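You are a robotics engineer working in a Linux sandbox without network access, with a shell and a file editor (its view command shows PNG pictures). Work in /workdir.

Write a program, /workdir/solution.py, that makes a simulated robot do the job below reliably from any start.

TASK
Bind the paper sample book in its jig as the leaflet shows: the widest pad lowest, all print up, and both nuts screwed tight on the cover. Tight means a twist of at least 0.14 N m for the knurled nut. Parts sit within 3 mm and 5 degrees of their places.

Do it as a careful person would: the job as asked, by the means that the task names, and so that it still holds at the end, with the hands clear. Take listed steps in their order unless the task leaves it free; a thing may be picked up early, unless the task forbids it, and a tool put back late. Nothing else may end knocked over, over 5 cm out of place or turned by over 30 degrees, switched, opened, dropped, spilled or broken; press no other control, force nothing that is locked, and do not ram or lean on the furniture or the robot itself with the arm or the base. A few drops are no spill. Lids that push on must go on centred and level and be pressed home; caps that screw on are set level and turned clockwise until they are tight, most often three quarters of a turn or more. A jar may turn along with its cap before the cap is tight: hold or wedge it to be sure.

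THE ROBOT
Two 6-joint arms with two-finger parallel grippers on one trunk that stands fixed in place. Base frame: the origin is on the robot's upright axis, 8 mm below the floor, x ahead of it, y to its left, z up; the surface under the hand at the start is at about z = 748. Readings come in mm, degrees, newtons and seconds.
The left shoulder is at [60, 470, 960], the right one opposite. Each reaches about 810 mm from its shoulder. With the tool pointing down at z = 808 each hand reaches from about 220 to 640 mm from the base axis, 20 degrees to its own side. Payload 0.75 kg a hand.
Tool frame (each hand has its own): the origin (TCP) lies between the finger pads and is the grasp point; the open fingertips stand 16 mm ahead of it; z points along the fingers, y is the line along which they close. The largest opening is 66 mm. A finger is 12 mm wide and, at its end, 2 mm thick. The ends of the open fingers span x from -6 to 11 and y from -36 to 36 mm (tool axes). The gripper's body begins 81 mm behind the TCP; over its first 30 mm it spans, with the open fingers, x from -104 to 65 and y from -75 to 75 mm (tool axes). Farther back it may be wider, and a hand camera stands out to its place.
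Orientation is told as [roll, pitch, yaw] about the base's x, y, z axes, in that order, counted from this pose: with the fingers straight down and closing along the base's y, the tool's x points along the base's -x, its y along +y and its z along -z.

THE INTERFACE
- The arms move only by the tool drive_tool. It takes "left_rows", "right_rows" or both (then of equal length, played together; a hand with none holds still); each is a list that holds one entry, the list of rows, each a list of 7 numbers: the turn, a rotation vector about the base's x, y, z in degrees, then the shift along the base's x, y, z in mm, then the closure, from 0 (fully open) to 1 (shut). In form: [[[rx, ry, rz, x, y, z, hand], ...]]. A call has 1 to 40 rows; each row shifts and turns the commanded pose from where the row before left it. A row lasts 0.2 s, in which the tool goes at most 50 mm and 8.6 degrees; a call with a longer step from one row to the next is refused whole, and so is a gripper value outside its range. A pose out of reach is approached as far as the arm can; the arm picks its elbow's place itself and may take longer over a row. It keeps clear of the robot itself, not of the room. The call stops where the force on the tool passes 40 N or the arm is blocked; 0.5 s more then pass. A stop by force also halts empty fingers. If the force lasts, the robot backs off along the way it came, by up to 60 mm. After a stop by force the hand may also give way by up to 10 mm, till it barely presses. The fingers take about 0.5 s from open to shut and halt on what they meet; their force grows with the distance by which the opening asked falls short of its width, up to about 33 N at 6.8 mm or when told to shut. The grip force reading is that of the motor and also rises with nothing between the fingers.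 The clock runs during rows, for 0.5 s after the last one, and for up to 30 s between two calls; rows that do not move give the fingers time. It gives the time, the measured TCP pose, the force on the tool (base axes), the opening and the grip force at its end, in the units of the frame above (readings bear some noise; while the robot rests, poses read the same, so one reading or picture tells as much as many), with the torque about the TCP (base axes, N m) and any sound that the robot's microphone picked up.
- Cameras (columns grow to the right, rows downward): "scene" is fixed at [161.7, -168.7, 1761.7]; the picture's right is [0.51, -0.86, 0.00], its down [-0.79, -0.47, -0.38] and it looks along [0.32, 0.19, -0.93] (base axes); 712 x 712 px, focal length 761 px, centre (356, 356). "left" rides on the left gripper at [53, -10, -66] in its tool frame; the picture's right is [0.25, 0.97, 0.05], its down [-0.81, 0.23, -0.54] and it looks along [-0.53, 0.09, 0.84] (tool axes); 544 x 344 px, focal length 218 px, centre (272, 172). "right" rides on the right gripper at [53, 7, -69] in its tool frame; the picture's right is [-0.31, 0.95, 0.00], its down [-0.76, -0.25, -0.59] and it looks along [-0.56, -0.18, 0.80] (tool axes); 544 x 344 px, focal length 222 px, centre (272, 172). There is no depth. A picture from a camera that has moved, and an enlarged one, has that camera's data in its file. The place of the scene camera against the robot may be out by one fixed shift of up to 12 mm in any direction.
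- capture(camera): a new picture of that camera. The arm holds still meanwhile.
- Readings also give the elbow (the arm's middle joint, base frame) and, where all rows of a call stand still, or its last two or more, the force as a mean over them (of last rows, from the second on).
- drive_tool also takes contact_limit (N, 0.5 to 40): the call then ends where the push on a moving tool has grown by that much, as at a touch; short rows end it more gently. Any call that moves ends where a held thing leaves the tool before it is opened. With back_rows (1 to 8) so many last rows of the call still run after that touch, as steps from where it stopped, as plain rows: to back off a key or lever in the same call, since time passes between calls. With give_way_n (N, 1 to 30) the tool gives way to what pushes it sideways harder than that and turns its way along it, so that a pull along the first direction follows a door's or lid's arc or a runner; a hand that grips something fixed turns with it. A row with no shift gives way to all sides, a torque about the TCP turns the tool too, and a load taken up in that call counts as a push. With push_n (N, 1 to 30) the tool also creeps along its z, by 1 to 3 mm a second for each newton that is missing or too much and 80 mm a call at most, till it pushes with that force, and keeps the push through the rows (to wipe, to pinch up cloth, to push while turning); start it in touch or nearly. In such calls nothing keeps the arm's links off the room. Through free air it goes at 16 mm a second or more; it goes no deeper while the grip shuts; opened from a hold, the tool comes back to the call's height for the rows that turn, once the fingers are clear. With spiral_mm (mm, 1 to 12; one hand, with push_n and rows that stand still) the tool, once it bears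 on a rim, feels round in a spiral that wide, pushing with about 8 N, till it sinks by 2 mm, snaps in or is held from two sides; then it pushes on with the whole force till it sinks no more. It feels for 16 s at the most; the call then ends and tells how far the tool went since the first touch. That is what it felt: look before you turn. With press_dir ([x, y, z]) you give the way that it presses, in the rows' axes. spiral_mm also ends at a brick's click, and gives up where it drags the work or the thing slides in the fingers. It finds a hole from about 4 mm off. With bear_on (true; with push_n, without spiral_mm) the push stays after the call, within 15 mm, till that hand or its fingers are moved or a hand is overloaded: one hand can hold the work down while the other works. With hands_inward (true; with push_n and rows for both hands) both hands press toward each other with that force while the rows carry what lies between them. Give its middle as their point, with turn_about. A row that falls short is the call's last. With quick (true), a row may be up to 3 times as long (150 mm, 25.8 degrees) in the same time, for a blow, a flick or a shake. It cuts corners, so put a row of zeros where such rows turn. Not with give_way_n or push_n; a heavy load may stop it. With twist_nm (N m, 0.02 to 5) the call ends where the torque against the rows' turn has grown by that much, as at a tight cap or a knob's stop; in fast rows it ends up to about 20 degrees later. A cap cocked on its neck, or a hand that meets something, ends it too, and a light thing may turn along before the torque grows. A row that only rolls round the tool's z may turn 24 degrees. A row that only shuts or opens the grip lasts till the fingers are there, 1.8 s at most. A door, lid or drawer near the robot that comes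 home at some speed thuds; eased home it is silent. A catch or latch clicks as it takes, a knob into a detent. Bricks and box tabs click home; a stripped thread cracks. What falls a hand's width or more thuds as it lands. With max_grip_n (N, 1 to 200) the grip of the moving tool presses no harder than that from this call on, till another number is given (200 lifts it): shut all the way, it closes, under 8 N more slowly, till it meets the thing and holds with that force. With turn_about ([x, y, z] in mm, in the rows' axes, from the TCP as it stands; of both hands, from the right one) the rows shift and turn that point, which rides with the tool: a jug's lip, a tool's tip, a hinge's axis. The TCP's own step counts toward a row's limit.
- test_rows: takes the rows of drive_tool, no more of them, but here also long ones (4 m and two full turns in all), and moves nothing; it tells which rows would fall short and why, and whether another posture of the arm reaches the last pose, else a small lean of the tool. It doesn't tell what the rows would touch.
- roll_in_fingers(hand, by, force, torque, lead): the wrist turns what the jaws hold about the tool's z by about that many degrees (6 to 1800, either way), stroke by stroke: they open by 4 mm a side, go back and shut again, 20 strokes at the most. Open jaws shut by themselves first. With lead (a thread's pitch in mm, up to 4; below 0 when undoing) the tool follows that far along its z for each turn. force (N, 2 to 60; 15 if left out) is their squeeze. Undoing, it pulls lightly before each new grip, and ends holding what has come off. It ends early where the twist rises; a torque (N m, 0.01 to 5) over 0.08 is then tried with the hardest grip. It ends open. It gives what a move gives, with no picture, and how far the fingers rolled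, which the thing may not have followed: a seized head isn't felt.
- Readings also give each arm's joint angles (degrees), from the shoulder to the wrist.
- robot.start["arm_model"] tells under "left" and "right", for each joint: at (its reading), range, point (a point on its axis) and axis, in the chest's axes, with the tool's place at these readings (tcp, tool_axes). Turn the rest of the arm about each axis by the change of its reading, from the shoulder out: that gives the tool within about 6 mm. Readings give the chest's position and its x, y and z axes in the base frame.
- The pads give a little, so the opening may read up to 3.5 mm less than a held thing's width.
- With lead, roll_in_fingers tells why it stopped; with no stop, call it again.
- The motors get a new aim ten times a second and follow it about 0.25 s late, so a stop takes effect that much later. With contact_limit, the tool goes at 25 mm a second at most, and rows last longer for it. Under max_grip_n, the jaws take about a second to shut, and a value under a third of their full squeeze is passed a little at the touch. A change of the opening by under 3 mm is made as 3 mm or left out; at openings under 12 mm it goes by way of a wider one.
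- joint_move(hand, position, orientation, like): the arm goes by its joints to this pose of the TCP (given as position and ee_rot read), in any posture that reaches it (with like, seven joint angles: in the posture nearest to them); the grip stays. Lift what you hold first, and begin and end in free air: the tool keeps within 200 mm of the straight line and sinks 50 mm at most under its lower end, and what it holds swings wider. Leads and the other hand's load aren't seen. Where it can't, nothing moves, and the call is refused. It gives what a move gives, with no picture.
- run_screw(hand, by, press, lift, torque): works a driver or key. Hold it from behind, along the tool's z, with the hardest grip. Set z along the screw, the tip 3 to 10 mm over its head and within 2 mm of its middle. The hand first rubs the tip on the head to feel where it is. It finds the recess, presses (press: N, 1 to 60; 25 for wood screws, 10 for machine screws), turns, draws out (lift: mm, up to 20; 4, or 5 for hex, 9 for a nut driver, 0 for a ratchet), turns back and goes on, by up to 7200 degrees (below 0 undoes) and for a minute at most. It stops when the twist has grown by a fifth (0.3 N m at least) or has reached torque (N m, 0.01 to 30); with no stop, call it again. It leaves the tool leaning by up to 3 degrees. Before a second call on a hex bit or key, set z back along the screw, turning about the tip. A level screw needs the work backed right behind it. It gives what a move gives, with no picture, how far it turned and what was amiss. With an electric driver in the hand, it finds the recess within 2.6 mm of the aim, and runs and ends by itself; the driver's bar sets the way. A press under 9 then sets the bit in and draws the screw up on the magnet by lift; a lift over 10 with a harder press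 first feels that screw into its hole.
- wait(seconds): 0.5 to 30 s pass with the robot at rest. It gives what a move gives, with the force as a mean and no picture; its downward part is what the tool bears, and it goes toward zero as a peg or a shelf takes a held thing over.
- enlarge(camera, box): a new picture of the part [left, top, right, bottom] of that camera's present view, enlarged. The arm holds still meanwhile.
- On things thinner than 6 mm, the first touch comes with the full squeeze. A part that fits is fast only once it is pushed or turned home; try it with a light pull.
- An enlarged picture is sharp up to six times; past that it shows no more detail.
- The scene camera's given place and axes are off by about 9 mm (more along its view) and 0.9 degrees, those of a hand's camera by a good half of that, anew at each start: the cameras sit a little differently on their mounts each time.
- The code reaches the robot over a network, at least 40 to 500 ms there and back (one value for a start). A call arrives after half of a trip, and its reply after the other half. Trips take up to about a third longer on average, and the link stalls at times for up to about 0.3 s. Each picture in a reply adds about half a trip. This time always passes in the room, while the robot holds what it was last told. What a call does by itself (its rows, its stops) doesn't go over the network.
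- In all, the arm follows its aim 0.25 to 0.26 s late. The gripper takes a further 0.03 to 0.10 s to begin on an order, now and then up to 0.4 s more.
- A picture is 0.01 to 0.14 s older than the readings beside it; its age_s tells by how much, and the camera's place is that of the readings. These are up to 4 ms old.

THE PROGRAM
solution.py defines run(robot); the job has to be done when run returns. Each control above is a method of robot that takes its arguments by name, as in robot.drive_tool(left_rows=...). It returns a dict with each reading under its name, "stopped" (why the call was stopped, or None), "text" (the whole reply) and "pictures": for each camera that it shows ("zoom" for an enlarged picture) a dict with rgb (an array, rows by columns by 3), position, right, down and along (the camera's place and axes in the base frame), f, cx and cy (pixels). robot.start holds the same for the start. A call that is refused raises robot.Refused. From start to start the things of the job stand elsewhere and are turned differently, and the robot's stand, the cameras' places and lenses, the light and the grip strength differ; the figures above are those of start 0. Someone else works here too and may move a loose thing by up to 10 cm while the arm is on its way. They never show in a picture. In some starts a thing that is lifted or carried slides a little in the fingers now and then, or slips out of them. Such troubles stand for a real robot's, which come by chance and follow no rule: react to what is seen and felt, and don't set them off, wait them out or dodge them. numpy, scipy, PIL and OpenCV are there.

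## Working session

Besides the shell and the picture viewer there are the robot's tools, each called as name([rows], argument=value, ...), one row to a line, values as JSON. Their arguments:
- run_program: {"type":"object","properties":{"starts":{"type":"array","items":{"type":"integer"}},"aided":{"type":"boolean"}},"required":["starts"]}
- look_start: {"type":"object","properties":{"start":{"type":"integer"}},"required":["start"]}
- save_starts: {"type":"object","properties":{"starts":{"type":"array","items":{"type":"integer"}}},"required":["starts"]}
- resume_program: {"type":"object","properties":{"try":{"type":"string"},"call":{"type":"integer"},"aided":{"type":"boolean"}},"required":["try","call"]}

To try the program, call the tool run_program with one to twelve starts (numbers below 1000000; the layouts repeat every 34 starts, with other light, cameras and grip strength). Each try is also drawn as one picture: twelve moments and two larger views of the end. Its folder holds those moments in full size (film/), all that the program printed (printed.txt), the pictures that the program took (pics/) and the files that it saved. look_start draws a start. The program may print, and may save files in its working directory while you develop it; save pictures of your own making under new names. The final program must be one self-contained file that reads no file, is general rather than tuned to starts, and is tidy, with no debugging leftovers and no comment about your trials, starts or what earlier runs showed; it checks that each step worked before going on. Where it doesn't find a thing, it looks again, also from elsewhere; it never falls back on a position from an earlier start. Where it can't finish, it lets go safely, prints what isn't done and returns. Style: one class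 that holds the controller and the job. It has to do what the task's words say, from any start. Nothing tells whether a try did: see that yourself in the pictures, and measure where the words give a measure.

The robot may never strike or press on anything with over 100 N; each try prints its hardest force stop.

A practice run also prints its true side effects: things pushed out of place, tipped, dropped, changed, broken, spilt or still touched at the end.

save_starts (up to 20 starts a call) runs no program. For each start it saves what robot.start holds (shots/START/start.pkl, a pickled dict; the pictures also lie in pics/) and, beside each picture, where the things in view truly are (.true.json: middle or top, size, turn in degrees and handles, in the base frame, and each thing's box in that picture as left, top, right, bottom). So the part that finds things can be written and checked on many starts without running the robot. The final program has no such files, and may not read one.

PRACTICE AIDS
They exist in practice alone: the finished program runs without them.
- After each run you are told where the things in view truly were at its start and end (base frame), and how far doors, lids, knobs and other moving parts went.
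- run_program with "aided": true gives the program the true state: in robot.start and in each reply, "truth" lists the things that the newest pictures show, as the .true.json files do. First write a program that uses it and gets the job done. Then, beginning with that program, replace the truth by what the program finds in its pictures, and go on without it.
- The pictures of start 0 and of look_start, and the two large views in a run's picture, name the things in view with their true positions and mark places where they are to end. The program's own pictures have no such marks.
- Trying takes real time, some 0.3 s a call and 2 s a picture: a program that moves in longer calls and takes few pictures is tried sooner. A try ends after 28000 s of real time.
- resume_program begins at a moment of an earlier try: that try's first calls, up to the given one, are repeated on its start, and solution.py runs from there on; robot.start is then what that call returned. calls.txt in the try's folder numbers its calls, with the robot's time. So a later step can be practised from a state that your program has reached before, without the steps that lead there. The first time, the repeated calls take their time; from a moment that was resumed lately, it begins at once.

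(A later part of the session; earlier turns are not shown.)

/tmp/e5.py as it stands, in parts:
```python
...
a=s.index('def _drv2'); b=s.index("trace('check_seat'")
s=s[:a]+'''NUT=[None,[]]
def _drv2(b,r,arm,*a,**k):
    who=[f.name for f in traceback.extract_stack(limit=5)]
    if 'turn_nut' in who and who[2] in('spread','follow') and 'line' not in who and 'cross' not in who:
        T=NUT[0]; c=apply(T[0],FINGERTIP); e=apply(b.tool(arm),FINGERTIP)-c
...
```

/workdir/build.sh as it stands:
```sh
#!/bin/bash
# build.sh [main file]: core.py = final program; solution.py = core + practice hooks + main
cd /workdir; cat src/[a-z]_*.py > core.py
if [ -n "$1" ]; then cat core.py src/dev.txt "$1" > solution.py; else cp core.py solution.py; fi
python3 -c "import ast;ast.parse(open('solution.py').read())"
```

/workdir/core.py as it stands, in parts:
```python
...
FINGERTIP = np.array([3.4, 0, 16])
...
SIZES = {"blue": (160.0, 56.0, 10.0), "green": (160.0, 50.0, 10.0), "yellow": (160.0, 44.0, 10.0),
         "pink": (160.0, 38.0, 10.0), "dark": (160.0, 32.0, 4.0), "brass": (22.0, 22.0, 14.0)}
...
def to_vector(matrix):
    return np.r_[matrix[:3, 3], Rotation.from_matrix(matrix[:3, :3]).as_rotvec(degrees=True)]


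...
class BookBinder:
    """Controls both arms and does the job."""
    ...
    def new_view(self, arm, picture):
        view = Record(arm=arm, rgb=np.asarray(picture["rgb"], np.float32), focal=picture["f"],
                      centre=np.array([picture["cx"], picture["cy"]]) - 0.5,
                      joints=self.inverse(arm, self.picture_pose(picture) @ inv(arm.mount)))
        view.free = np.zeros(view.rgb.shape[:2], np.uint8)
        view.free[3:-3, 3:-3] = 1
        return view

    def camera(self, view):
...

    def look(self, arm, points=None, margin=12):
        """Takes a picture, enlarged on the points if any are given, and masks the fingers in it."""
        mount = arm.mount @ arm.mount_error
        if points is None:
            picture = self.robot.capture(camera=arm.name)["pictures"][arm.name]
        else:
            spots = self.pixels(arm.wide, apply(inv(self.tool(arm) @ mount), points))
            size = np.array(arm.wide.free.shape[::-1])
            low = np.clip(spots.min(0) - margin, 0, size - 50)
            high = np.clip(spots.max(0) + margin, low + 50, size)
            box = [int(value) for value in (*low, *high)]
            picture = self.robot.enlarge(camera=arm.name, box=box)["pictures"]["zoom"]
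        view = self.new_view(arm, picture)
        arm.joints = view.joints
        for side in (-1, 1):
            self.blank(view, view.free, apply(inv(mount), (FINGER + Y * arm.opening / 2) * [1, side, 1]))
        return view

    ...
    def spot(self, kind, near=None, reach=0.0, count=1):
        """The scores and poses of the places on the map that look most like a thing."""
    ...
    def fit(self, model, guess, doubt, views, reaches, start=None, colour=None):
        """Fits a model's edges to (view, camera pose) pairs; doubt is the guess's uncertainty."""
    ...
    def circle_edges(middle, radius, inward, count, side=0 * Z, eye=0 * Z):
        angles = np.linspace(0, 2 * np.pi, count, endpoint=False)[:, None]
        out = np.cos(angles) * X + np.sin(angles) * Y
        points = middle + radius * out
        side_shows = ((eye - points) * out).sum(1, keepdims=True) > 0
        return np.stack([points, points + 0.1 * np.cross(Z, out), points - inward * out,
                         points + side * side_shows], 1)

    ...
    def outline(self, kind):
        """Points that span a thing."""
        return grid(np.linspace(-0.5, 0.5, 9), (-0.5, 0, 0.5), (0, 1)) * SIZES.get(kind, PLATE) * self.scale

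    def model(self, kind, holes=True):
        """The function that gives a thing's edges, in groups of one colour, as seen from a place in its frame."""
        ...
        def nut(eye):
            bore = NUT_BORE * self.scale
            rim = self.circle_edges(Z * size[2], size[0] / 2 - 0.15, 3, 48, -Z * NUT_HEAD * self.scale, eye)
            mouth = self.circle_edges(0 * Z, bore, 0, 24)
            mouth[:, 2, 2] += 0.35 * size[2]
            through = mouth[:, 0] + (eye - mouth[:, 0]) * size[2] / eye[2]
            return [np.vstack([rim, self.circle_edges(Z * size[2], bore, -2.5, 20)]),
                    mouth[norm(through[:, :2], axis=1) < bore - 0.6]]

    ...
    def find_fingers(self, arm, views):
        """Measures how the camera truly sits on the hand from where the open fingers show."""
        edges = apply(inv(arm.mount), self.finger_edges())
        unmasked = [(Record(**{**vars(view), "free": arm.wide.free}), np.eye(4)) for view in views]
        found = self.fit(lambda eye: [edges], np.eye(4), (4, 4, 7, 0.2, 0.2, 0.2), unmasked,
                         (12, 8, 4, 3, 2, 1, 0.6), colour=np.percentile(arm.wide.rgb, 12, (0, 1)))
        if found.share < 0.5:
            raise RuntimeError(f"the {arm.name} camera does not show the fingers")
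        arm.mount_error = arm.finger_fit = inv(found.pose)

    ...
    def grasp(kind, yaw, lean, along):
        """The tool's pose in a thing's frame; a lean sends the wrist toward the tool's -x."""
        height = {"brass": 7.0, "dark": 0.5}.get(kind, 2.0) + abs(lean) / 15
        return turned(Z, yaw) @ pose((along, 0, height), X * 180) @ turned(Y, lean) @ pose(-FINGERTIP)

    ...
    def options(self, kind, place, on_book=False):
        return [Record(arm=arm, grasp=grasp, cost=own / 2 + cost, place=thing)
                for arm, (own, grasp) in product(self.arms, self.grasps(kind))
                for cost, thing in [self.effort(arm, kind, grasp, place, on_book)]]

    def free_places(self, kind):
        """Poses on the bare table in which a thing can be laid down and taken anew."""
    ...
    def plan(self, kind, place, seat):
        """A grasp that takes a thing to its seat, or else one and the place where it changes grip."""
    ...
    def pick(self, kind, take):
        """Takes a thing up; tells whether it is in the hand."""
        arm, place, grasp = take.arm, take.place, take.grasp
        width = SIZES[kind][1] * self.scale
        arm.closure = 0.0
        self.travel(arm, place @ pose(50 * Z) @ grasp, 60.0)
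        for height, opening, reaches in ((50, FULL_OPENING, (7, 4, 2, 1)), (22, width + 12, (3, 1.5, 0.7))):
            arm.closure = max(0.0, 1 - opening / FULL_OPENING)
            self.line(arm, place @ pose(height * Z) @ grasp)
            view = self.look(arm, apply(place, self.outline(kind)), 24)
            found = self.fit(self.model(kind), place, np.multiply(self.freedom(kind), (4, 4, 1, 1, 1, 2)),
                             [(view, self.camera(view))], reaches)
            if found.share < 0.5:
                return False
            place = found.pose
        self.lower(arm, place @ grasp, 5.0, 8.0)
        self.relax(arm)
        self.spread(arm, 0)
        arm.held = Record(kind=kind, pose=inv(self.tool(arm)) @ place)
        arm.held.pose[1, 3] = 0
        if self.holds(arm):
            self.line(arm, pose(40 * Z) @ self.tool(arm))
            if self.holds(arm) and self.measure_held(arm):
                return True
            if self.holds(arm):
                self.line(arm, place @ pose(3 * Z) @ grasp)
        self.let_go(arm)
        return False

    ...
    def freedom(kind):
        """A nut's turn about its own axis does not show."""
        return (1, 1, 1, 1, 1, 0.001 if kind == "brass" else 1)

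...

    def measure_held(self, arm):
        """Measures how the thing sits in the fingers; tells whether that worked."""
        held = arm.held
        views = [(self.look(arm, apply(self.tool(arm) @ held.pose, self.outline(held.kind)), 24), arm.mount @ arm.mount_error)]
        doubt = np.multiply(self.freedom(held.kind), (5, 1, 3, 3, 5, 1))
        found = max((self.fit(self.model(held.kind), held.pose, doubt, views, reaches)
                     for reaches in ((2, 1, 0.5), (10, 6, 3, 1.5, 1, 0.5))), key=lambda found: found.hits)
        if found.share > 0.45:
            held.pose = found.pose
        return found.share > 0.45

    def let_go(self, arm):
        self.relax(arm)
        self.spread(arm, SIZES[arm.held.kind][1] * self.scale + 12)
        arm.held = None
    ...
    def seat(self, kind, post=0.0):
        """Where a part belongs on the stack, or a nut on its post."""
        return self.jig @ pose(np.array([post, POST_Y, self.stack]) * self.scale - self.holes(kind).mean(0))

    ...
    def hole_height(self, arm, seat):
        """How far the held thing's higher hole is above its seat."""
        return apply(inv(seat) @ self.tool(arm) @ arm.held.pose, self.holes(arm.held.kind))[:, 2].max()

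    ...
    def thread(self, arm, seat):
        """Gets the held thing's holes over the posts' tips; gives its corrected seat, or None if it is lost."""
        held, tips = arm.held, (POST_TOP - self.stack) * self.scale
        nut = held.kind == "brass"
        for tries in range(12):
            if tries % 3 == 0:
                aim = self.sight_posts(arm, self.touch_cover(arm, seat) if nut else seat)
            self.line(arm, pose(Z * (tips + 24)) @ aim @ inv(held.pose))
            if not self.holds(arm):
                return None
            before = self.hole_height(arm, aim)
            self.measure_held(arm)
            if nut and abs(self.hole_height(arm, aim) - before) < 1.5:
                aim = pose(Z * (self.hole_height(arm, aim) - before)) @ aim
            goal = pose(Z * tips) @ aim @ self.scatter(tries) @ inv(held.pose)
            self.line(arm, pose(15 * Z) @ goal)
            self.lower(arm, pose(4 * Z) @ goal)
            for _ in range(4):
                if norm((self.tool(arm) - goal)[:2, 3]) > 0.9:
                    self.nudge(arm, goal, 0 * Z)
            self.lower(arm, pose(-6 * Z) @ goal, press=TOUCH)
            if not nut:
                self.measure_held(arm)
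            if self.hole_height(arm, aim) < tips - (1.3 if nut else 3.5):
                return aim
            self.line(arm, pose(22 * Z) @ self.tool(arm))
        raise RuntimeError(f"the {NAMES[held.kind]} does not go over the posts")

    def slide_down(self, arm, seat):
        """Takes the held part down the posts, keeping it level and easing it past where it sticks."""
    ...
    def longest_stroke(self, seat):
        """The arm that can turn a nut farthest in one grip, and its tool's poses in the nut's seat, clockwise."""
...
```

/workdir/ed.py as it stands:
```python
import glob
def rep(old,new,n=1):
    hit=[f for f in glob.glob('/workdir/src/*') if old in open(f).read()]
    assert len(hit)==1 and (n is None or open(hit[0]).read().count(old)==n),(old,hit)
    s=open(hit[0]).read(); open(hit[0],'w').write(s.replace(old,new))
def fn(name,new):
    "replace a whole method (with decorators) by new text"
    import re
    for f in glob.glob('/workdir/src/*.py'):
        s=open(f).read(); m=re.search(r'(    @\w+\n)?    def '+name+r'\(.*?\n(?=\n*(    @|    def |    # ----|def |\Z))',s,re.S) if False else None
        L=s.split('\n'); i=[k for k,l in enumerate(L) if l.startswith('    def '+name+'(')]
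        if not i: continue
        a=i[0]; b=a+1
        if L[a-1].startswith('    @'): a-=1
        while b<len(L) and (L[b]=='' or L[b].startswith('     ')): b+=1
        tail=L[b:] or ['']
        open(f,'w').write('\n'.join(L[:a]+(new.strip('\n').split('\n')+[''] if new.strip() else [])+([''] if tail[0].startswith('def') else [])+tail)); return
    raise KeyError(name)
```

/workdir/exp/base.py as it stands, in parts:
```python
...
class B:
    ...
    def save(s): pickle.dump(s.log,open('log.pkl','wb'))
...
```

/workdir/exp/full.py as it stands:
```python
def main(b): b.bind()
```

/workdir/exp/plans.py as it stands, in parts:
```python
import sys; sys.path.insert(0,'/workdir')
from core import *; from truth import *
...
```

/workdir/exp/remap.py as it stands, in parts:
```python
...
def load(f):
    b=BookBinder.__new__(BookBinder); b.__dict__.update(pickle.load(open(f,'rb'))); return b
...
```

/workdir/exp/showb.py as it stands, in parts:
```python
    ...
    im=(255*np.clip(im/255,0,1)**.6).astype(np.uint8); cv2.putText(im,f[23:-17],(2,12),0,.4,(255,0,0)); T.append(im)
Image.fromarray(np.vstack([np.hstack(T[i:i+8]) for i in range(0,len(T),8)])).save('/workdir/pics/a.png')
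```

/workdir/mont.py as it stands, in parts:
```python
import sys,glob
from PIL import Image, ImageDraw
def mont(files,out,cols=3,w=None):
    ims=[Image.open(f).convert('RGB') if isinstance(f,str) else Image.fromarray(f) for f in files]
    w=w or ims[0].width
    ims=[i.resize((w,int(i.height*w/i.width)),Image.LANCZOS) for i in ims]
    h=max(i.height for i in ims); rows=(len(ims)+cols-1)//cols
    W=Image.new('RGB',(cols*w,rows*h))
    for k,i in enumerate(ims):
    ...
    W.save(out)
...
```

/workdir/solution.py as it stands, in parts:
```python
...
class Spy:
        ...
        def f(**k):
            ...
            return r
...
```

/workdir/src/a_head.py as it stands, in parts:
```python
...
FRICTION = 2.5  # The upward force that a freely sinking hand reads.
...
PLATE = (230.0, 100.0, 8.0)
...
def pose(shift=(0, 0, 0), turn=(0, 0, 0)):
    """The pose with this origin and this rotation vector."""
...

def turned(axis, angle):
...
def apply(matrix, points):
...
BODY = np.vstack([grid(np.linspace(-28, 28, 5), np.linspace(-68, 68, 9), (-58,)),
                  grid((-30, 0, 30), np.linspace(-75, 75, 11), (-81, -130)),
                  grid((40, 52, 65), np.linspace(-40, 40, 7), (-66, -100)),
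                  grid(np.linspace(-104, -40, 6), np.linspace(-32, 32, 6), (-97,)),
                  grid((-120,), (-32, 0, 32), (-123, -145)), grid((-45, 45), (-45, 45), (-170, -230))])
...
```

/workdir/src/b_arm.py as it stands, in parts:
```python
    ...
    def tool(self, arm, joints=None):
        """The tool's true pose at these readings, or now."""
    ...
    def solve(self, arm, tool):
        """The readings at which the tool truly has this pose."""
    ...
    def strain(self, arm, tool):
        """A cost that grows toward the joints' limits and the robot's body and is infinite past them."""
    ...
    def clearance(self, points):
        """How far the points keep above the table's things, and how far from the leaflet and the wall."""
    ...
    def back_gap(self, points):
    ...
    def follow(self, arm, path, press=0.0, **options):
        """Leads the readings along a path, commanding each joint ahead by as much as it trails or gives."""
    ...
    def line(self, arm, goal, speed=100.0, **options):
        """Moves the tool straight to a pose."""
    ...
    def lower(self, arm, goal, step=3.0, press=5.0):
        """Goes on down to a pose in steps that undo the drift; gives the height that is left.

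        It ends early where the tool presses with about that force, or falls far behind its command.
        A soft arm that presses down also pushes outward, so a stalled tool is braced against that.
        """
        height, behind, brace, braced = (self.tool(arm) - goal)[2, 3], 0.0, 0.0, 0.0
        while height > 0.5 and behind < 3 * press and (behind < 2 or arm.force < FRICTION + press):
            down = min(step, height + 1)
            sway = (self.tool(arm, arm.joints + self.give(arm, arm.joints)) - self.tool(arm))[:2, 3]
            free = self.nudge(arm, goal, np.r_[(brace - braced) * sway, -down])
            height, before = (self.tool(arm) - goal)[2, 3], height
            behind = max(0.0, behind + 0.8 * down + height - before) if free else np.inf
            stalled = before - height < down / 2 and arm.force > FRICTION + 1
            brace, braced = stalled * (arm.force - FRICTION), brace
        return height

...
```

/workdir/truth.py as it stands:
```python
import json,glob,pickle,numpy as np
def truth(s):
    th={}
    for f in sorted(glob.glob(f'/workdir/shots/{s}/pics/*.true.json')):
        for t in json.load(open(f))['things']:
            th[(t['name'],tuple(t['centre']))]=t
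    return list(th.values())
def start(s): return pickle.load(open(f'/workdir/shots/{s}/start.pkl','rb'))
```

```bash
cd /workdir && cat > /tmp/e.py <<'E'
import sys; sys.path.insert(0,'/workdir')
from ed import *
rep("size[0] / 2 - 0.15, 3, 48,","size[0] / 2 - 0.15, 1.5, 48,")
rep('''            return [np.vstack([rim, self.circle_edges(Z * size[2], bore, -2.5, 20)]),
''','''            return [*np.split(rim, 8), *np.split(self.circle_edges(Z * size[2], bore, -1.5, 24), 4),
''')
rep('''    def look(self, arm, points=None, margin=12):
        """Takes a picture, enlarged on the points if any are given, and masks the fingers in it."""''','''    def look(self, arm, points=None, margin=12):
        """Takes a picture, enlarged on the points if any are given, and masks the fingers in it."""''')
rep('''        view.free = np.zeros(view.rgb.shape[:2], np.uint8)
        view.free[3:-3, 3:-3] = 1
        return view
''','''        return self.unmasked(view)

    @staticmethod
    def unmasked(view):
        view.free = np.zeros(view.rgb.shape[:2], np.uint8)
        view.free[3:-3, 3:-3] = 1
        return view
''')
rep('''        unmasked = [(Record(**{**vars(view), "free": arm.wide.free}), np.eye(4)) for view in views]
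        found = self.fit(lambda eye: [edges], np.eye(4), (4, 4, 7, 0.2, 0.2, 0.2), unmasked,''','''        views = [(self.unmasked(view), np.eye(4)) for view in views]
        found = self.fit(lambda eye: [edges], np.eye(4), (4, 4, 7, 0.2, 0.2, 0.2), views,''')
fn('measure_held','''
    def measure_held(self, arm):
        """Measures how the thing sits in the fingers; tells whether that worked."""
        held = arm.held
        view, finest = self.look(arm, apply(self.tool(arm) @ held.pose, self.outline(held.kind)), 24), 0.5
        if held.kind == "brass":
            view, finest = self.unmasked(view), 1.0
        doubt = np.multiply(self.freedom(held.kind), (5, 1, 3, 3, 5, 1))
        found = max((self.fit(self.model(held.kind), held.pose, doubt, [(view, arm.mount @ arm.mount_error)], reaches)
                     for reaches in ((2, 1, finest), (10, 6, 3, 1.5, 1, finest))), key=lambda found: found.hits)
        if found.share > 0.45:
            held.pose = found.pose
        return found.share > 0.45
''')
rep("(22, width + 12, (3, 1.5, 0.7))","(22, width + 12, (3, 1.5, 0.9))")
rep('''            if nut and abs(self.hole_height(arm, aim) - before) < 1.5:
''','''            if nut:  # The touch tells a nut's height better than the picture does.
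''')
rep('''                return aim
            self.line(arm, pose(22 * Z) @ self.tool(arm))
''','''                return aim
            if nut:  # A short turn backward frees it, should it have caught the thread after all.
                self.follow(arm, [self.solve(arm, self.tool(arm) @ held.pose @ turned(Z, 8) @ inv(held.pose))], 1.0)
            self.line(arm, pose(22 * Z) @ self.tool(arm))
''')
rep("down = min(step, height + 1)","down = min(step / 2 if brace else step, height + 1)")
rep("stalled * (arm.force - FRICTION), brace","stalled * (arm.force - FRICTION + 1), brace")
E
python3 /tmp/e.py; cat exp/plans.py
```

```text
import sys; sys.path.insert(0,'/workdir')
from core import *; from truth import *
for s in range(34):
    T=truth(s)+(truth(s+34))
    if not T: continue
    b=BookBinder(Record(start=start(s))); bb=[t for t in T if t['name']=='back board'][0]; b.scale=bb['size'][0]/160; b.jig=b.board=pose((*bb['centre'][:2],bb['foot_top_z'][0]),Z*bb['yaw']); b.table=b.jig[2,3]-8*b.scale
    L=[t for t in T if t['name']=='leaflet']
    b.leaflet=Record(pose=pose((*L[0]['centre'][:2],b.table),Z*L[0]['yaw'])@pose(-Y*L[0]['size'][1]/2),width=L[0]['size'][0],height=L[0]['size'][2]) if L else Record(pose=b.jig@pose((0,152,-8)),width=430,height=275)
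    loc=(b.cells-b.jig[:2,3])@b.jig[:2,:2]; b.map[(loc[...,1]>-190)&(loc[...,1]<150)|(np.abs(loc[...,0])>280)&(loc[...,1]>0)]=0; b.map[(np.abs(loc)<(115,50)).all(2)]=1
    out=[]; seen=set()
    for t in T:
        if (t['name'],tuple(t['centre'])) in seen: continue
        seen.add((t['name'],tuple(t['centre'])))
        k={'front cover':'dark','knurled nut':'brass'}.get(t['name']) or (min(list(SIZES)[:4],key=lambda k:abs(SIZES[k][1]*b.scale-t['size'][1])) if t['name']=='sample pad' else None)
        if not k: continue
        place=pose(t['centre']-Z*t['size'][2]/2,Z*t['yaw']); b.stack=4+10*list(SIZES).index(k) if k!='brass' else 48
        seat=b.seat(k) if k!='brass' else b.board@pose(np.array([-55,17,48])*b.scale)
        try: p=b.plan(k,place,seat); out.append('%s %s %.1f%s'%(k[:2],p.take.arm.name[0],p.cost,'' if p.direct else '*'))
        except RuntimeError as e: out.append(k+' FAIL %s %s'%(t['centre'],t['yaw']))
    print(s,' | '.join(sorted(out)))
```

```bash
cd /workdir && ./build.sh exp/full.py && cat > exp/lay.py <<'E'
import sys; sys.path.insert(0,'/workdir')
import core; from core import *; from truth import *
np.set_printoptions(precision=1,suppress=True,linewidth=200)
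def lay(s):
    T=truth(s)+(truth(s+34))
    if not T: return None,None
    b=BookBinder(Record(start=start(s))); bb=[t for t in T if t['name']=='back board'][0]; b.scale=bb['size'][0]/160; b.jig=pose((*bb['centre'][:2],bb['foot_top_z'][0]),Z*bb['yaw']); b.table=b.jig[2,3]-8*b.scale
    L=[t for t in T if t['name']=='leaflet']
    b.leaflet=Record(pose=pose((*L[0]['centre'][:2],b.table),Z*L[0]['yaw'])@pose(-Y*L[0]['size'][1]/2),width=L[0]['size'][0],height=L[0]['size'][2]) if L else Record(pose=b.jig@pose((0,152,-8)),width=430,height=275)
    loc=(b.cells-b.jig[:2,3])@b.jig[:2,:2]; b.map[(loc[...,1]>-190)&(loc[...,1]<150)|(np.abs(loc[...,0])>280)&(loc[...,1]>0)]=0; b.map[(np.abs(loc)<(115,50)).all(2)]=1
    P=[]
    for t in T:
        k={'front cover':'dark','knurled nut':'brass'}.get(t['name']) or (min(list(SIZES)[:4],key=lambda k:abs(SIZES[k][1]*b.scale-t['size'][1])) if t['name']=='sample pad' else None)
        if k and not any(norm(p[:2,3]-t['centre'][:2])<8 for _,p in P): P.append((k,pose(t['centre']-Z*t['size'][2]/2,Z*t['yaw'])))
    return b,P
def gd(G): return 'l%.0f e%.0f'%(np.degrees(np.arcsin(G[2,0])),apply(G,FINGERTIP)[0])
if __name__=='__main__':
  for s in range(34):
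    b,P=lay(s)
    if not b: continue
    o=[]
    for k,st in (('blue',4),('green',14),('dark',44)):
        b.stack=st; O=b.options(k,b.seat(k),True); m=min(O,key=lambda o:o.cost); o.append('%s %.1f %s n%d el%.0f'%(m.arm.name[0],m.cost,gd(m.grasp),sum(x.cost<3 for x in O),b.solve(m.arm,m.place@m.grasp)[2]))
    b.stack=48
    for p in (-55,55):
        try: a,h=b.longest_stroke(b.seat('brass',p)); o.append('%s%d/%.0f'%(a.name[0],len(h)*5,np.degrees(np.arccos(-h[0][2,2]*.99999))))
        except RuntimeError: o.append('X')
    print(s,to_vector(b.jig)[[0,1,5]],'%.0f'%min(norm((b.jig[:3,3]-a.shoulder)[:2]) for a in b.arms),' | '.join(o))
E
python3 exp/lay.py; python3 - <<'E'
import sys; sys.path.insert(0,'/workdir')
from truth import *
for s in (0,34,68,1,35,6,40,7,41,22,56,30,64,31,65):
    print(s,[(t['centre'],t['yaw']) for t in truth(s) if t['name']=='back board'][:1],end='; ')
E
```

```text
0 [440. -24. -96.] 586 r 0.2 l10 e-9 n123 el56 | r 0.1 l10 e9 n130 el62 | r 0.1 l20 e0 n120 el68 | l160/15 | r340/0
1 [458. -42. -92.] 584 r 0.2 l10 e-9 n101 el56 | r 0.1 l15 e0 n110 el64 | r 0.1 l20 e0 n107 el66 | l135/25 | r345/0
2 [438. -33. -95.] 578 r 0.1 l10 e-9 n115 el60 | r 0.1 l15 e-9 n132 el65 | r 0.1 l15 e0 n125 el65 | l150/15 | r345/0
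3 [418.  93. -88.] 520 l 0.1 l5 e0 n134 el79 | l 0.0 l5 e0 n149 el78 | l 0.0 l10 e0 n153 el80 | l340/0 | l340/0
4 [409. -25. -88.] 566 r 0.1 l10 e-9 n161 el65 | r 0.1 l10 e-9 n167 el64 | r 0.0 l15 e0 n162 el69 | l340/0 | r345/0
5 [482.  94. -92.] 565 l 0.1 l10 e9 n101 el63 | l 0.1 l10 e9 n107 el62 | l 0.1 l15 e0 n102 el65 | l345/0 | l140/20
6 [443.   0. -97.] 606 r 0.3 l20 e-18 n112 el58 | r 0.2 l15 e18 n125 el63 | r 0.1 l20 e0 n113 el60 | l335/0 | r340/0
7 [462.  41. -91.] 588 l 0.2 l20 e18 n97 el62 | l 0.2 l10 e-9 n112 el58 | l 0.1 l20 e0 n102 el63 | l340/0 | r135/25
9 [455.  34. -87.] 588 l 0.2 l20 e18 n96 el64 | l 0.2 l10 e-9 n112 el60 | l 0.1 l20 e0 n105 el65 | l340/0 | r145/25
10 [408.  75. -87.] 526 l 0.0 l5 e0 n150 el77 | l 0.0 l5 e0 n160 el76 | l 0.0 l10 e0 n158 el79 | l340/0 | l340/0
11 [413.  14. -93.] 577 l 0.1 l15 e9 n144 el65 | l 0.1 l15 e9 n163 el64 | l 0.1 l15 e0 n155 el64 | l340/0 | r340/0
12 [510.  10. -92.] 644 l 0.7 l35 e-36 n31 el63 | l 0.5 l30 e-18 n42 el54 | l 0.4 l35 e-18 n37 el54 | l135/25 | r135/35
13 [474. -12. -93.] 617 r 0.5 l20 e27 n74 el65 | r 0.3 l20 e18 n86 el61 | r 0.2 l25 e9 n80 el61 | l150/25 | r195/5
14 [473.  84. -84.] 565 l 0.1 l10 e9 n96 el65 | l 0.1 l10 e9 n104 el64 | l 0.0 l15 e0 n102 el69 | l340/0 | l135/20
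15 [489.  77. -89.] 582 l 0.1 l15 e9 n85 el62 | l 0.1 l15 e9 n88 el60 | l 0.1 l20 e0 n82 el64 | l340/0 | l125/30
16 [491.  -1. -85.] 637 l 0.6 l25 e-36 n45 el65 | l 0.4 l30 e-18 n64 el64 | l 0.3 l30 e-9 n61 el58 | l150/20 | r140/25
17 [470. -31. -84.] 601 r 0.4 l20 e-18 n78 el54 | r 0.3 l15 e18 n96 el58 | r 0.2 l25 e9 n93 el61 | l140/20 | r340/0
18 [463. -39. -95.] 590 r 0.2 l20 e-18 n89 el63 | r 0.1 l15 e-9 n102 el59 | r 0.1 l20 e0 n94 el65 | l130/25 | r340/0
19 [494.  32. -88.] 617 l 0.5 l20 e18 n55 el48 | l 0.3 l20 e-18 n63 el60 | l 0.2 l25 e-9 n58 el58 | l180/5 | r120/30
20 [452. -49. -97.] 575 r 0.1 l10 e-9 n109 el61 | r 0.1 l10 e0 n114 el63 | r 0.0 l15 e0 n108 el66 | r135/30 | r345/0
21 [416.  77. -88.] 530 l 0.1 l5 e0 n139 el75 | l 0.0 l5 e0 n155 el75 | l 0.0 l10 e0 n156 el77 | l345/0 | l340/0
22 [454.  59. -94.] 569 l 0.1 l10 e9 n120 el62 | l 0.1 l10 e0 n126 el63 | l 0.1 l15 e0 n120 el65 | l340/0 | l135/20
23 [468.  37. -87.] 595 l 0.2 l20 e18 n89 el60 | l 0.2 l15 e-9 n98 el62 | l 0.1 l20 e0 n89 el62 | l345/0 | r135/30
24 [472. -44. -94.] 593 r 0.2 l20 e-18 n87 el61 | r 0.2 l20 e9 n93 el69 | r 0.1 l20 e0 n89 el63 | l130/35 | r340/0
25 [466. -23. -92.] 604 r 0.3 l20 e-18 n92 el56 | r 0.2 l15 e18 n98 el61 | r 0.1 l20 e9 n92 el61 | l140/20 | r335/0
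26 [451. -10. -92.] 604 r 0.3 l20 e-18 n100 el57 | r 0.2 l15 e18 n114 el62 | r 0.1 l20 e9 n108 el62 | l170/5 | r340/0
27 [428. -84. -95.] 533 r 0.1 l5 e0 n130 el74 | r 0.0 l5 e0 n140 el74 | r 0.0 l10 e0 n139 el76 | r340/0 | r340/0
28 [469.  15. -89.] 612 l 0.4 l20 e18 n79 el52 | l 0.3 l15 e-18 n94 el57 | l 0.1 l25 e-9 n86 el62 | l335/0 | r140/15
29 [492.  -7. -93.] 633 r 0.6 l25 e36 n51 el65 | r 0.4 l30 e18 n66 el64 | r 0.2 l30 e9 n60 el58 | l135/25 | r155/20
30 [542. -24. -96.] 657 r 0.7 l30 e27 n15 el56 | r 0.6 l30 e27 n19 el55 | r 0.5 l35 e18 n19 el54 | l95/40 | r135/35
31 [431. -88. -93.] 533 r 0.1 l10 e-9 n128 el77 | r 0.0 l5 e0 n140 el74 | r 0.0 l10 e0 n139 el76 | r335/0 | r340/0
32 [449. -20. -92.] 595 r 0.2 l15 e-9 n105 el58 | r 0.2 l15 e-9 n119 el57 | r 0.1 l20 e0 n108 el62 | l165/15 | r340/0
33 [507.  -1. -84.] 648 l 0.5 l30 e-27 n41 el62 | l 0.4 l30 e-18 n48 el59 | l 0.3 l35 e-9 n43 el58 | l135/25 | r125/25
0 [([440.0, -24.0, 782.0], -96.0)]; 34 [([440.0, -24.0, 782.0], -96.0)]; 68 [([440.0, -24.0, 782.0], -96.0)]; 1 [([458.0, -42.0, 769.0], -92.0)]; 35 [([458.0, -42.0, 769.0], -92.0)]; 6 [([443.0, 0.0, 783.0], -97.0)]; 40 [([443.0, 0.0, 783.0], -97.0)]; 7 [([462.0, 41.0, 774.0], -91.0)]; 41 [([462.0, 41.0, 774.0], -91.0)]; 22 [([454.0, 59.0, 776.0], -94.0)]; 56 [([454.0, 59.0, 776.0], -94.0)]; 30 [([542.0, -24.0, 774.0], -96.0)]; 64 [([542.0, -24.0, 774.0], -96.0)]; 31 [([431.0, -88.0, 779.0], -93.0)]; 65 [([431.0, -88.0, 779.0], -93.0)]; 
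```

```bash
cd /workdir && grep -E "PLAN|survey|measure share|WITHD" runs/033_start30/log.txt | tail -12 | cut -c1-170; ls runs/033_start30/state*; cat > exp/plans.py <<'E'
from lay import *
import time
for s in [int(a) for a in sys.argv[1:]] or range(34):
    b,P=lay(s)
    if not b: continue
    out=[]; t=time.time()
    for k,place in P:
        b.stack=4+10*list(SIZES).index(k) if k!='brass' else 48
        try: p=b.plan(k,place,b.seat(k,-55*(k=='brass'))); out+=['%s %s %.1f%s'%(k[:2],p.take.arm.name[0],p.cost,'' if p.direct else '*')]*int(p.cost>1.5)
        except RuntimeError as e: out.append(k+' FAIL %s starts %d'%(to_vector(place)[[0,1,5]],sum(o.cost<np.inf for o in b.options(k,place))))
    print(s,'%.0fs'%(time.time()-t),' | '.join(sorted(out)))
E
PYTHONPATH=$PYTHONPATH:exp python3 exp/plans.py
```

```text
[130 240s]   fit 42 measure share 1.00 hits 200 moved [ 0.83  0.65 -5.92  0.35 -0.06 -1.49]
[130 240s]   fit 43 measure share 1.00 hits 200 moved [ 0.83  0.65 -5.92  0.35 -0.06 -1.49]
[130 240s]   fit 44 measure share 0.98 hits 275 moved [ 0.    0.   -0.01  0.01  0.   -0.  ]
[130 240s]   fit 45 measure share 0.71 hits 200 moved [-0.   -0.    0.   -0.01 -0.   -0.  ]
[130 240s] PLAN blue [ 597.06 -417.52  739.08    0.29    0.33  113.51] right lean 30 e 27 flip 1 cost 1.08 direct
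[201 333s]   fit 70 measure share 1.00 hits 196 moved [ 2.6   1.58  4.55 -3.87 -5.9   1.95]
[201 333s]   fit 71 measure share 1.00 hits 196 moved [ 2.6   1.58  4.55 -3.87 -5.9   1.95]
[201 333s]   fit 72 measure share 1.00 hits 196 moved [ 2.61  1.58  4.55 -3.87 -5.89  1.95]
[201 333s]   fit 73 measure share 1.00 hits 196 moved [ 2.6   1.58  4.55 -3.88 -5.9   1.95]
[201 333s]   fit 74 measure share 1.00 hits 275 moved [ 0.   -0.01  0.   -0.06  0.    0.  ]
[201 333s]   fit 75 measure share 0.72 hits 199 moved [-0.   -0.   -0.01 -0.04 -0.    0.  ]
[201 333s] WITHDRAW
runs/033_start30/state0087.pkl
runs/033_start30/state0195.pkl
runs/033_start30/state0201.pkl
0 1s yellow FAIL [687. 237. -22.] starts 0
1 2s br r 1.9 | ye l 2.3
2 3s bl r 3.2* | ye l 2.5*
3 8s br r 2.1*
4 1s gr l 1.6
5 20s bl r 2.3* | br r 2.2* | br r 2.3* | da l 3.3
6 1s 
7 2s da r 2.8*
9 1s blue FAIL [ 676. -300.  126.] starts 0
10 2s ye l 2.1
11 4s br r 4.7
12 7s bl r 2.8* | da l 2.6* | gr l 1.9 | pi r 2.9* | ye l 2.7*
13 3s pi r 2.6* | ye l 2.6*
14 13s bl r 2.3* | br r 2.4* | br r 2.4* | da r 5.4* | pi r 2.3*
15 13s br r 2.1* | br r 2.2* | pink FAIL [585. -26.  93.] starts 0
16 1s bl r 1.5 | br r 1.8
17 1s 
18 1s 
19 6s bl r 2.7* | br r 1.9 | br r 2.0
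20 2s ye l 3.0*
21 3s br r 3.5
22 2s bl r 2.3*
23 1s 
24 3s br r 1.6 | da l 2.5* | ye l 2.5*
25 2s bl r 1.8 | da l 2.1
26 4s br r 4.9 | ye l 2.5*
27 1s green FAIL [ 632.  185. -111.] starts 0
28 4s br r 3.9 | brass FAIL [575.   2. 125.] starts 0 | pi r 2.3*
29 1s yellow FAIL [ 578.  159. -112.] starts 0
30 8s bl r 2.8* | br r 6.0* | da r 2.9* | gr l 2.8* | pi r 5.1* | ye l 2.9*
31 2s blue FAIL [ 662. -430.   34.] starts 0 | ye l 2.4*
32 2s ye l 2.3*
33 3s bl r 3.3* | da l 1.6 | ye l 2.6*
```

```bash
cd /workdir && cat > exp/plans2.py <<'E'
from lay import *
import pickle
def why(b,k,place):
    R=[]
    for arm,yaw,lean,along,side in product(b.arms,range(0,360,15) if k=='brass' else (0,180),range(-45,61,5),(0,) if k=='brass' else range(-63,64,9),(0,)):
        G=b.grasp(k,yaw,lean,along); tool=place@G
        c=max(b.strain(arm,tool),b.strain(arm,place@pose(50*Z)@G))
        if c<np.inf: R.append((arm.name[0],lean,along,round(c,2),*np.round(b.clearance(apply(tool,BODY)))))
    ok=[r for r in R if min(r[4:])>3]
    print('   n',len(R),len(ok),[tuple(map(str,r)) for r in sorted(ok or R,key=lambda r:r[3]+((r[1]-12)/40)**2/2+(r[2]/45)**2/2+np.exp(1-min(r[4:])/6))[:3]])
for s,kk in ((0,'yellow'),(9,'blue'),(15,'pink'),(27,'green'),(28,'brass'),(29,'yellow'),(31,'blue'),(11,'brass'),(26,'brass'),(14,'dark')):
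    b,P=lay(s); L=[t for t in truth(s)+truth(s+34) if t['name']=='leaflet']
    for k,p in P:
        if k==kk: print(s,k,to_vector(p),'leaflet',bool(L),to_vector(inv(b.jig)@b.leaflet.pose)[[0,1,5]],b.leaflet.width,'gap',b.back_gap(apply(p,b.outline(k))).min().round()); why(b,k,p)
b=BookBinder.__new__(BookBinder); b.__dict__.update(pickle.load(open('runs/033_start30/state0201.pkl','rb')))
p=b.spot('green')[0][1]; print(to_vector(p),to_vector(b.leaflet.pose),b.leaflet.width); why(b,'green',p@pose(10*Z)); why(b,'green',b.seat('green')); print(len(b.free_places('green')))
b,P=lay(30); print([to_vector(p) for k,p in P if k=='green'],to_vector(b.leaflet.pose))
E
PYTHONPATH=$PYTHONPATH:exp python3 exp/plans2.py | tr -d "'"
```

```text
0 yellow [687.  237.  748.5   0.    0.  -22. ] leaflet True [ -2.6 151.6  -0. ] 448.0 gap 19.0
   n 54 43 [(l, -25, 27, 0.19, 30.0, 21.0), (l, -25, 36, 0.15, 30.0, 24.0), (l, -25, 18, 0.27, 30.0, 16.0)]
9 blue [ 676. -300.  736.    0.    0.  126.] leaflet True [  0.3 156.3   0. ] 423.0 gap 54.0
   n 0 0 []
15 pink [585. -26. 747.   0.   0.  93.] leaflet False [  0. 152.  -0.] 430 gap 31.0
   n 0 0 []
27 green [ 632.   185.   736.5   -0.    -0.  -111. ] leaflet True [ 21.6 158.   -1. ] 406.0 gap 26.0
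   n 0 0 []
28 brass [ 714.  -249.   741.5    0.     0.   166. ] leaflet True [ -4.3 154.1  -1. ] 436.0 gap 40.0
   n 31 7 [(r, 35, 0, 0.63, 18.0, 10.0), (r, -40, 0, 0.59, 11.0, 12.0), (r, 40, 0, 0.6, 5.0, 14.0)]
28 brass [575.    2.  741.5   0.    0.  125. ] leaflet True [ -4.3 154.1  -1. ] 436.0 gap 29.0
   n 53 0 [(l, 35, 0, 0.84, 2.0, 47.0), (r, 35, 0, 1.1, 2.0, 66.0), (r, 35, 0, 1.1, 2.0, 51.0)]
29 yellow [ 578.  159.  760.   -0.   -0. -112.] leaflet False [  0. 152.  -0.] 430 gap 31.0
   n 0 0 []
31 blue [ 662. -430.  743.    0.    0.   34.] leaflet True [ -0.3 156.3  -0. ] 428.0 gap 10.0
   n 304 1 [(r, -20, -9, 0.14, 6.0, 8.0)]
11 brass [512.  98. 738.   0.   0. -41.] leaflet True [-44.7 139.   -0. ] 445.0 gap 25.0
   n 240 129 [(l, 15, 0, 0.07, 36.0, 52.0), (l, 15, 0, 0.09, 33.0, 53.0), (l, 20, 0, 0.06, 45.0, 28.0)]
11 brass [ 640. -223.  738.   -0.   -0. -123.] leaflet True [-44.7 139.   -0. ] 445.0 gap 32.0
   n 112 20 [(r, 30, 0, 0.15, 31.0, 16.0), (r, 35, 0, 0.15, 18.0, 24.0), (r, 30, 0, 0.35, 31.0, 25.0)]
26 brass [537.  -61.  731.5   0.    0.  -77. ] leaflet True [ -8.2 150.4   5. ] 421.0 gap 48.0
   n 118 38 [(r, 20, 0, 0.26, 22.0, 80.0), (r, 30, 0, 0.32, 19.0, 33.0), (r, 35, 0, 0.26, 18.0, 31.0)]
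26 brass [ 679.  -261.   731.5    0.     0.   134. ] leaflet True [ -8.2 150.4   5. ] 421.0 gap 32.0
   n 70 24 [(r, 35, 0, 0.27, 18.0, 21.0), (r, 30, 0, 0.29, 31.0, 15.0), (r, 35, 0, 0.5, 18.0, 28.0)]
14 dark [561.  12. 731.   0.   0.  80.] leaflet True [ -7.  149.8   1. ] 442.0 gap 30.0
   n 47 18 [(r, 30, -54, 0.72, 24.0, 61.0), (r, 30, -63, 0.5, 24.0, 63.0), (r, 30, -45, 1.11, 24.0, 58.0)]
[442.  202.  739.3   0.    0.  115. ] [701.1 -44.  739.   -0.   -0.  -94. ] 405.000644218618
   n 549 484 [(l, 10, 0, 0.01, 58.0, 209.0), (l, 15, 0, 0.02, 54.0, 205.0), (l, 5, 0, 0.01, 61.0, 213.0)]
   n 174 115 [(r, 30, -27, 0.18, 27.0, 118.0), (r, 30, -18, 0.24, 20.0, 117.0), (r, 35, -27, 0.14, 25.0, 115.0)]
116
[array([438., 207., 749.,   0.,   0., 118.])] [693.2 -39.9 739.   -0.   -0.  -96. ]
```

```bash
cd /workdir && cat > exp/draw.py <<'E'
from lay import *
from PIL import Image
print([j['range'] for j in start(0)['arm_model']['left']['joints']] if 'joints' in start(0)['arm_model']['left'] else start(0)['arm_model']['left'])
col=dict(blue=(90,130,255),green=(60,200,60),yellow=(230,210,30),pink=(250,130,180),dark=(50,50,50),brass=(200,130,0))
ims=[]
for s in [int(a) for a in sys.argv[1:]]:
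    b,P=lay(s); im=np.full((330,620,3),235,np.uint8); px=lambda Q:(np.c_[310-Q[:,1]*.55,(800-Q[:,0])*.55]*16).astype(np.int32)
    box=lambda T,sz:apply(T,np.array([[-1,-1,0],[1,-1,0],[1,1,0],[-1,1,0]])*np.array(sz)/2)
    cv2.fillPoly(im,[px(box(b.jig,np.array(PLATE)*b.scale))],(200,170,120),16,4)
    for t in truth(s)+truth(s+34):
        if t['name'] not in('sample pad','front cover','knurled nut','back board'): cv2.fillPoly(im,[px(box(pose(t['centre'],Z*t['yaw']),t['size']))],(170,170,170),16,4)
    for k,p in P:
        cv2.fillPoly(im,[px(box(p,np.array(SIZES[k])*b.scale))],col[k],16,4); cv2.putText(im,'%.0f'%(p[2,3]-b.table),tuple(map(int,px(p[None,:3,3])[0]//16)),0,.4,(255,0,0))
    for a in b.arms: cv2.circle(im,tuple(map(int,px(a.shoulder[None])[0])),int(586*.55*16),(0,0,0),1,16,4)
    cv2.putText(im,str(s),(5,20),0,.7,(0,0,0)); ims.append(im)
Image.fromarray(np.vstack([np.hstack(ims[i:i+2]) for i in range(0,len(ims),2)])).save('pics/a.png')
print([t for t in truth(9) if 'rest' in t['name']][:1])
E
PYTHONPATH=$PYTHONPATH:exp python3 exp/draw.py 9 15 27 29 28 31
```

```text
{'at': [52.72, 20.94, 0.0, 66.03, 0.08, 93.85, 52.58], 'range': [[-175.0, 175.0], [-104.0, 70.0], [0.0, 0.0], [2.0, 178.0], [-175.0, 175.0], [-105.0, 126.0], [-175.0, 175.0]], 'point': [[60.0, 470.0, -48.0], [60.0, 470.0, 0.0], [60.0, 470.0, 0.0], [158.6, 340.4, 258.9], [279.6, 181.5, 269.5], [340.1, 102.1, 274.7], [339.1, 103.2, 170.0]], 'axis': [[0.0, 0.0, -1.0], [0.7957, 0.6057, 0.0], [0.0, 0.0, 0.0], [0.7957, 0.6057, 0.0], [-0.6049, 0.7946, -0.0528], [0.7957, 0.6056, -0.0014], [0.0098, -0.0105, 0.9999]], 'slides': [False, False, False, False, False, False, False], 'tcp': [338.2, 104.2, 75.0], 'tool_axes': [[-1.0, 0.0017, 0.0091], [0.0018, 0.9999, 0.0105], [-0.009, 0.0105, -0.9999]]}
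[{'name': 'paper rest', 'centre': [421.0, -214.0, 742.0], 'size': [136.0, 177.0, 12.0], 'yaw': -72.0, 'tilt': 0, 'foot_top_z': [736.0, 748.0], 'box': [387, 303, 522, 401]}]
```

View /workdir/pics/a.png

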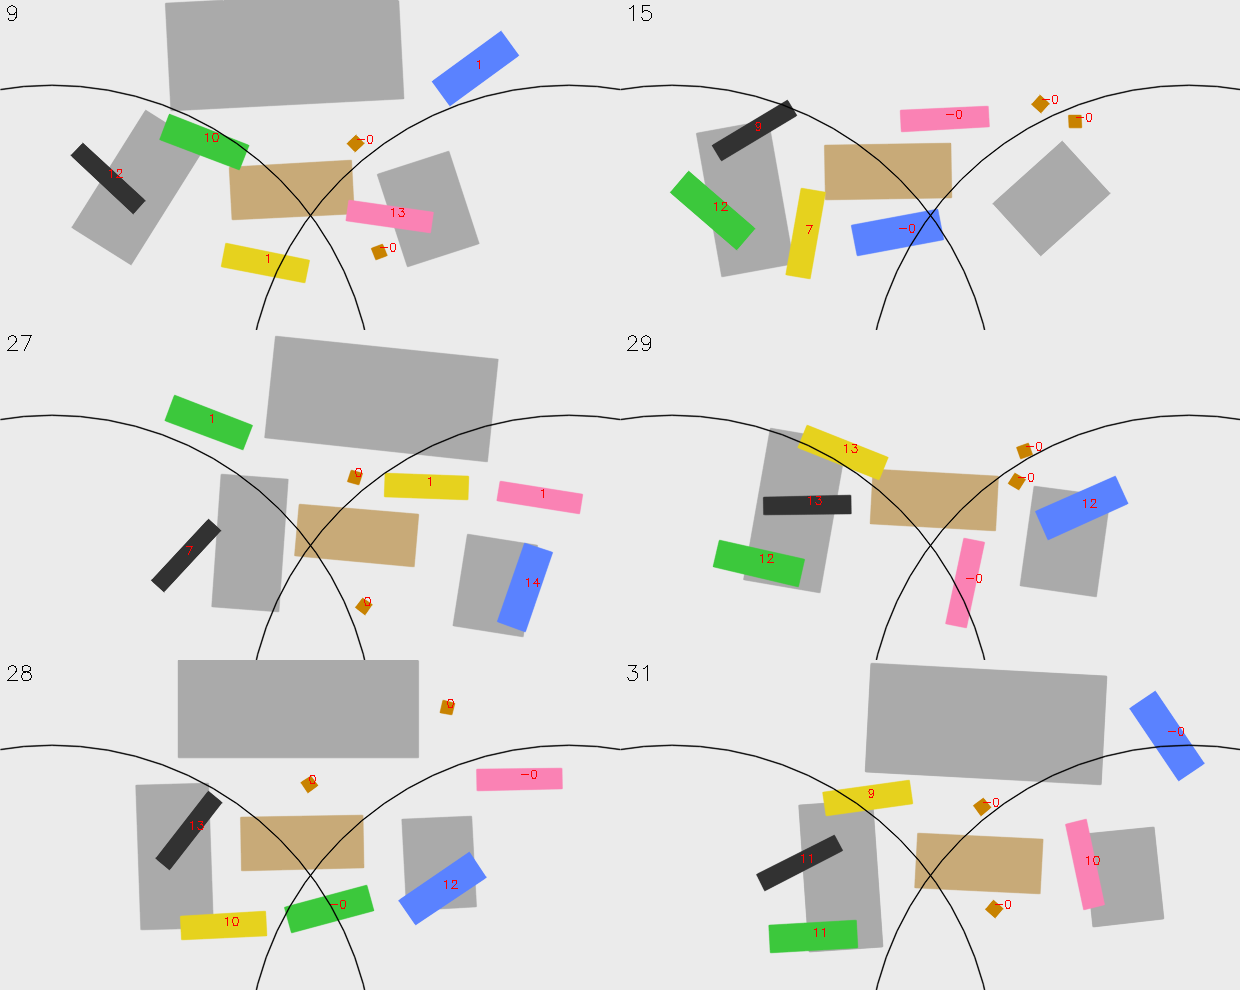

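```bash
cd /workdir && cat > exp/plans3.py <<'E'
from lay import *
import pickle
b=BookBinder.__new__(BookBinder); b.__dict__.update(pickle.load(open('runs/033_start30/state0201.pkl','rb')))
p=pose((438,207,749),Z*118); F=b.free_places('green'); print(sorted({(int(f[0,3]),int(f[1,3])) for f in F}))
E=[o for o in b.options('green',b.seat('green'),True) if o.cost<np.inf]; print([(o.arm.name[0],gd(o.grasp),round(float(o.cost),1)) for o in E][:40])
b,P=lay(28); b.stack=48; place=[p for k,p in P if k=='brass'][1]; R=[]
for arm,yaw,lean in product(b.arms,np.arange(0,360,5),np.arange(-45,46,2.5)):
    tool=place@b.grasp('brass',yaw,lean,0); c=b.strain(arm,tool)
    if c<np.inf:
        g=[b.clearance(q[None])[0] for q in apply(tool,BODY)]; k=np.argmin(g); R.append((-round(g[k]),arm.name,yaw,lean,round(c,2),BODY[k],apply(inv(b.jig)@tool,BODY[k])/b.scale))
for r in sorted(R,key=lambda r:r[0])[:5]: print(*r)
E
PYTHONPATH=$PYTHONPATH:exp python3 exp/plans3.py; ls runs/033_start30/map*
```

```text
[(420, -400), (440, -400), (460, -400), (480, -400), (480, 400), (500, -400), (500, 400), (520, -400), (520, 375), (520, 400), (540, -400), (540, -375), (540, -350), (540, -325), (540, 375), (540, 400), (560, -400), (560, -375), (560, -350), (560, -325), (560, -275), (560, 375), (560, 400), (580, -400), (580, -375), (580, -350), (580, -275), (580, -250), (580, 375), (580, 400), (600, -400), (600, -375), (600, -250), (600, -225), (600, 125), (600, 375), (600, 400)]
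[('r', 'l15 e36', 1.1), ('r', 'l15 e27', 1.5), ('r', 'l20 e36', 0.7), ('r', 'l20 e27', 0.8), ('r', 'l20 e18', 1.0), ('r', 'l20 e9', 1.7), ('r', 'l25 e36', 0.6), ('r', 'l25 e27', 0.6), ('r', 'l25 e18', 0.7), ('r', 'l25 e9', 0.8), ('r', 'l25 e0', 1.4), ('r', 'l30 e36', 0.6), ('r', 'l30 e27', 0.5), ('r', 'l30 e18', 0.5), ('r', 'l30 e9', 0.8), ('r', 'l30 e0', 1.5), ('r', 'l30 e-9', 1.8), ('r', 'l30 e-18', 2.3), ('r', 'l35 e36', 0.6), ('r', 'l35 e27', 0.5), ('r', 'l35 e18', 0.6), ('r', 'l35 e9', 1.0), ('r', 'l35 e0', 1.1)]
-1 right 285 32.5 1.58 [-28. -68. -58.] [21.  11.4 49. ]
0 left 180 32.5 1.21 [-91.2  32.  -97. ] [-87.    0.7  47.9]
2 left 175 35.0 0.99 [-28.  51. -58.] [-20.8  29.2  46.2]
2 left 180 35.0 0.84 [-28.  51. -58.] [-13.7  26.3  46.2]
2 right 285 35.0 1.1 [-28. -68. -58.] [22.5 10.1 46.2]
runs/033_start30/map0087.png
```

```bash
cd /workdir && python3 mont.py pics/a.png 1 900 runs/033_start30/map0087.png
```

```text
(no output)
```

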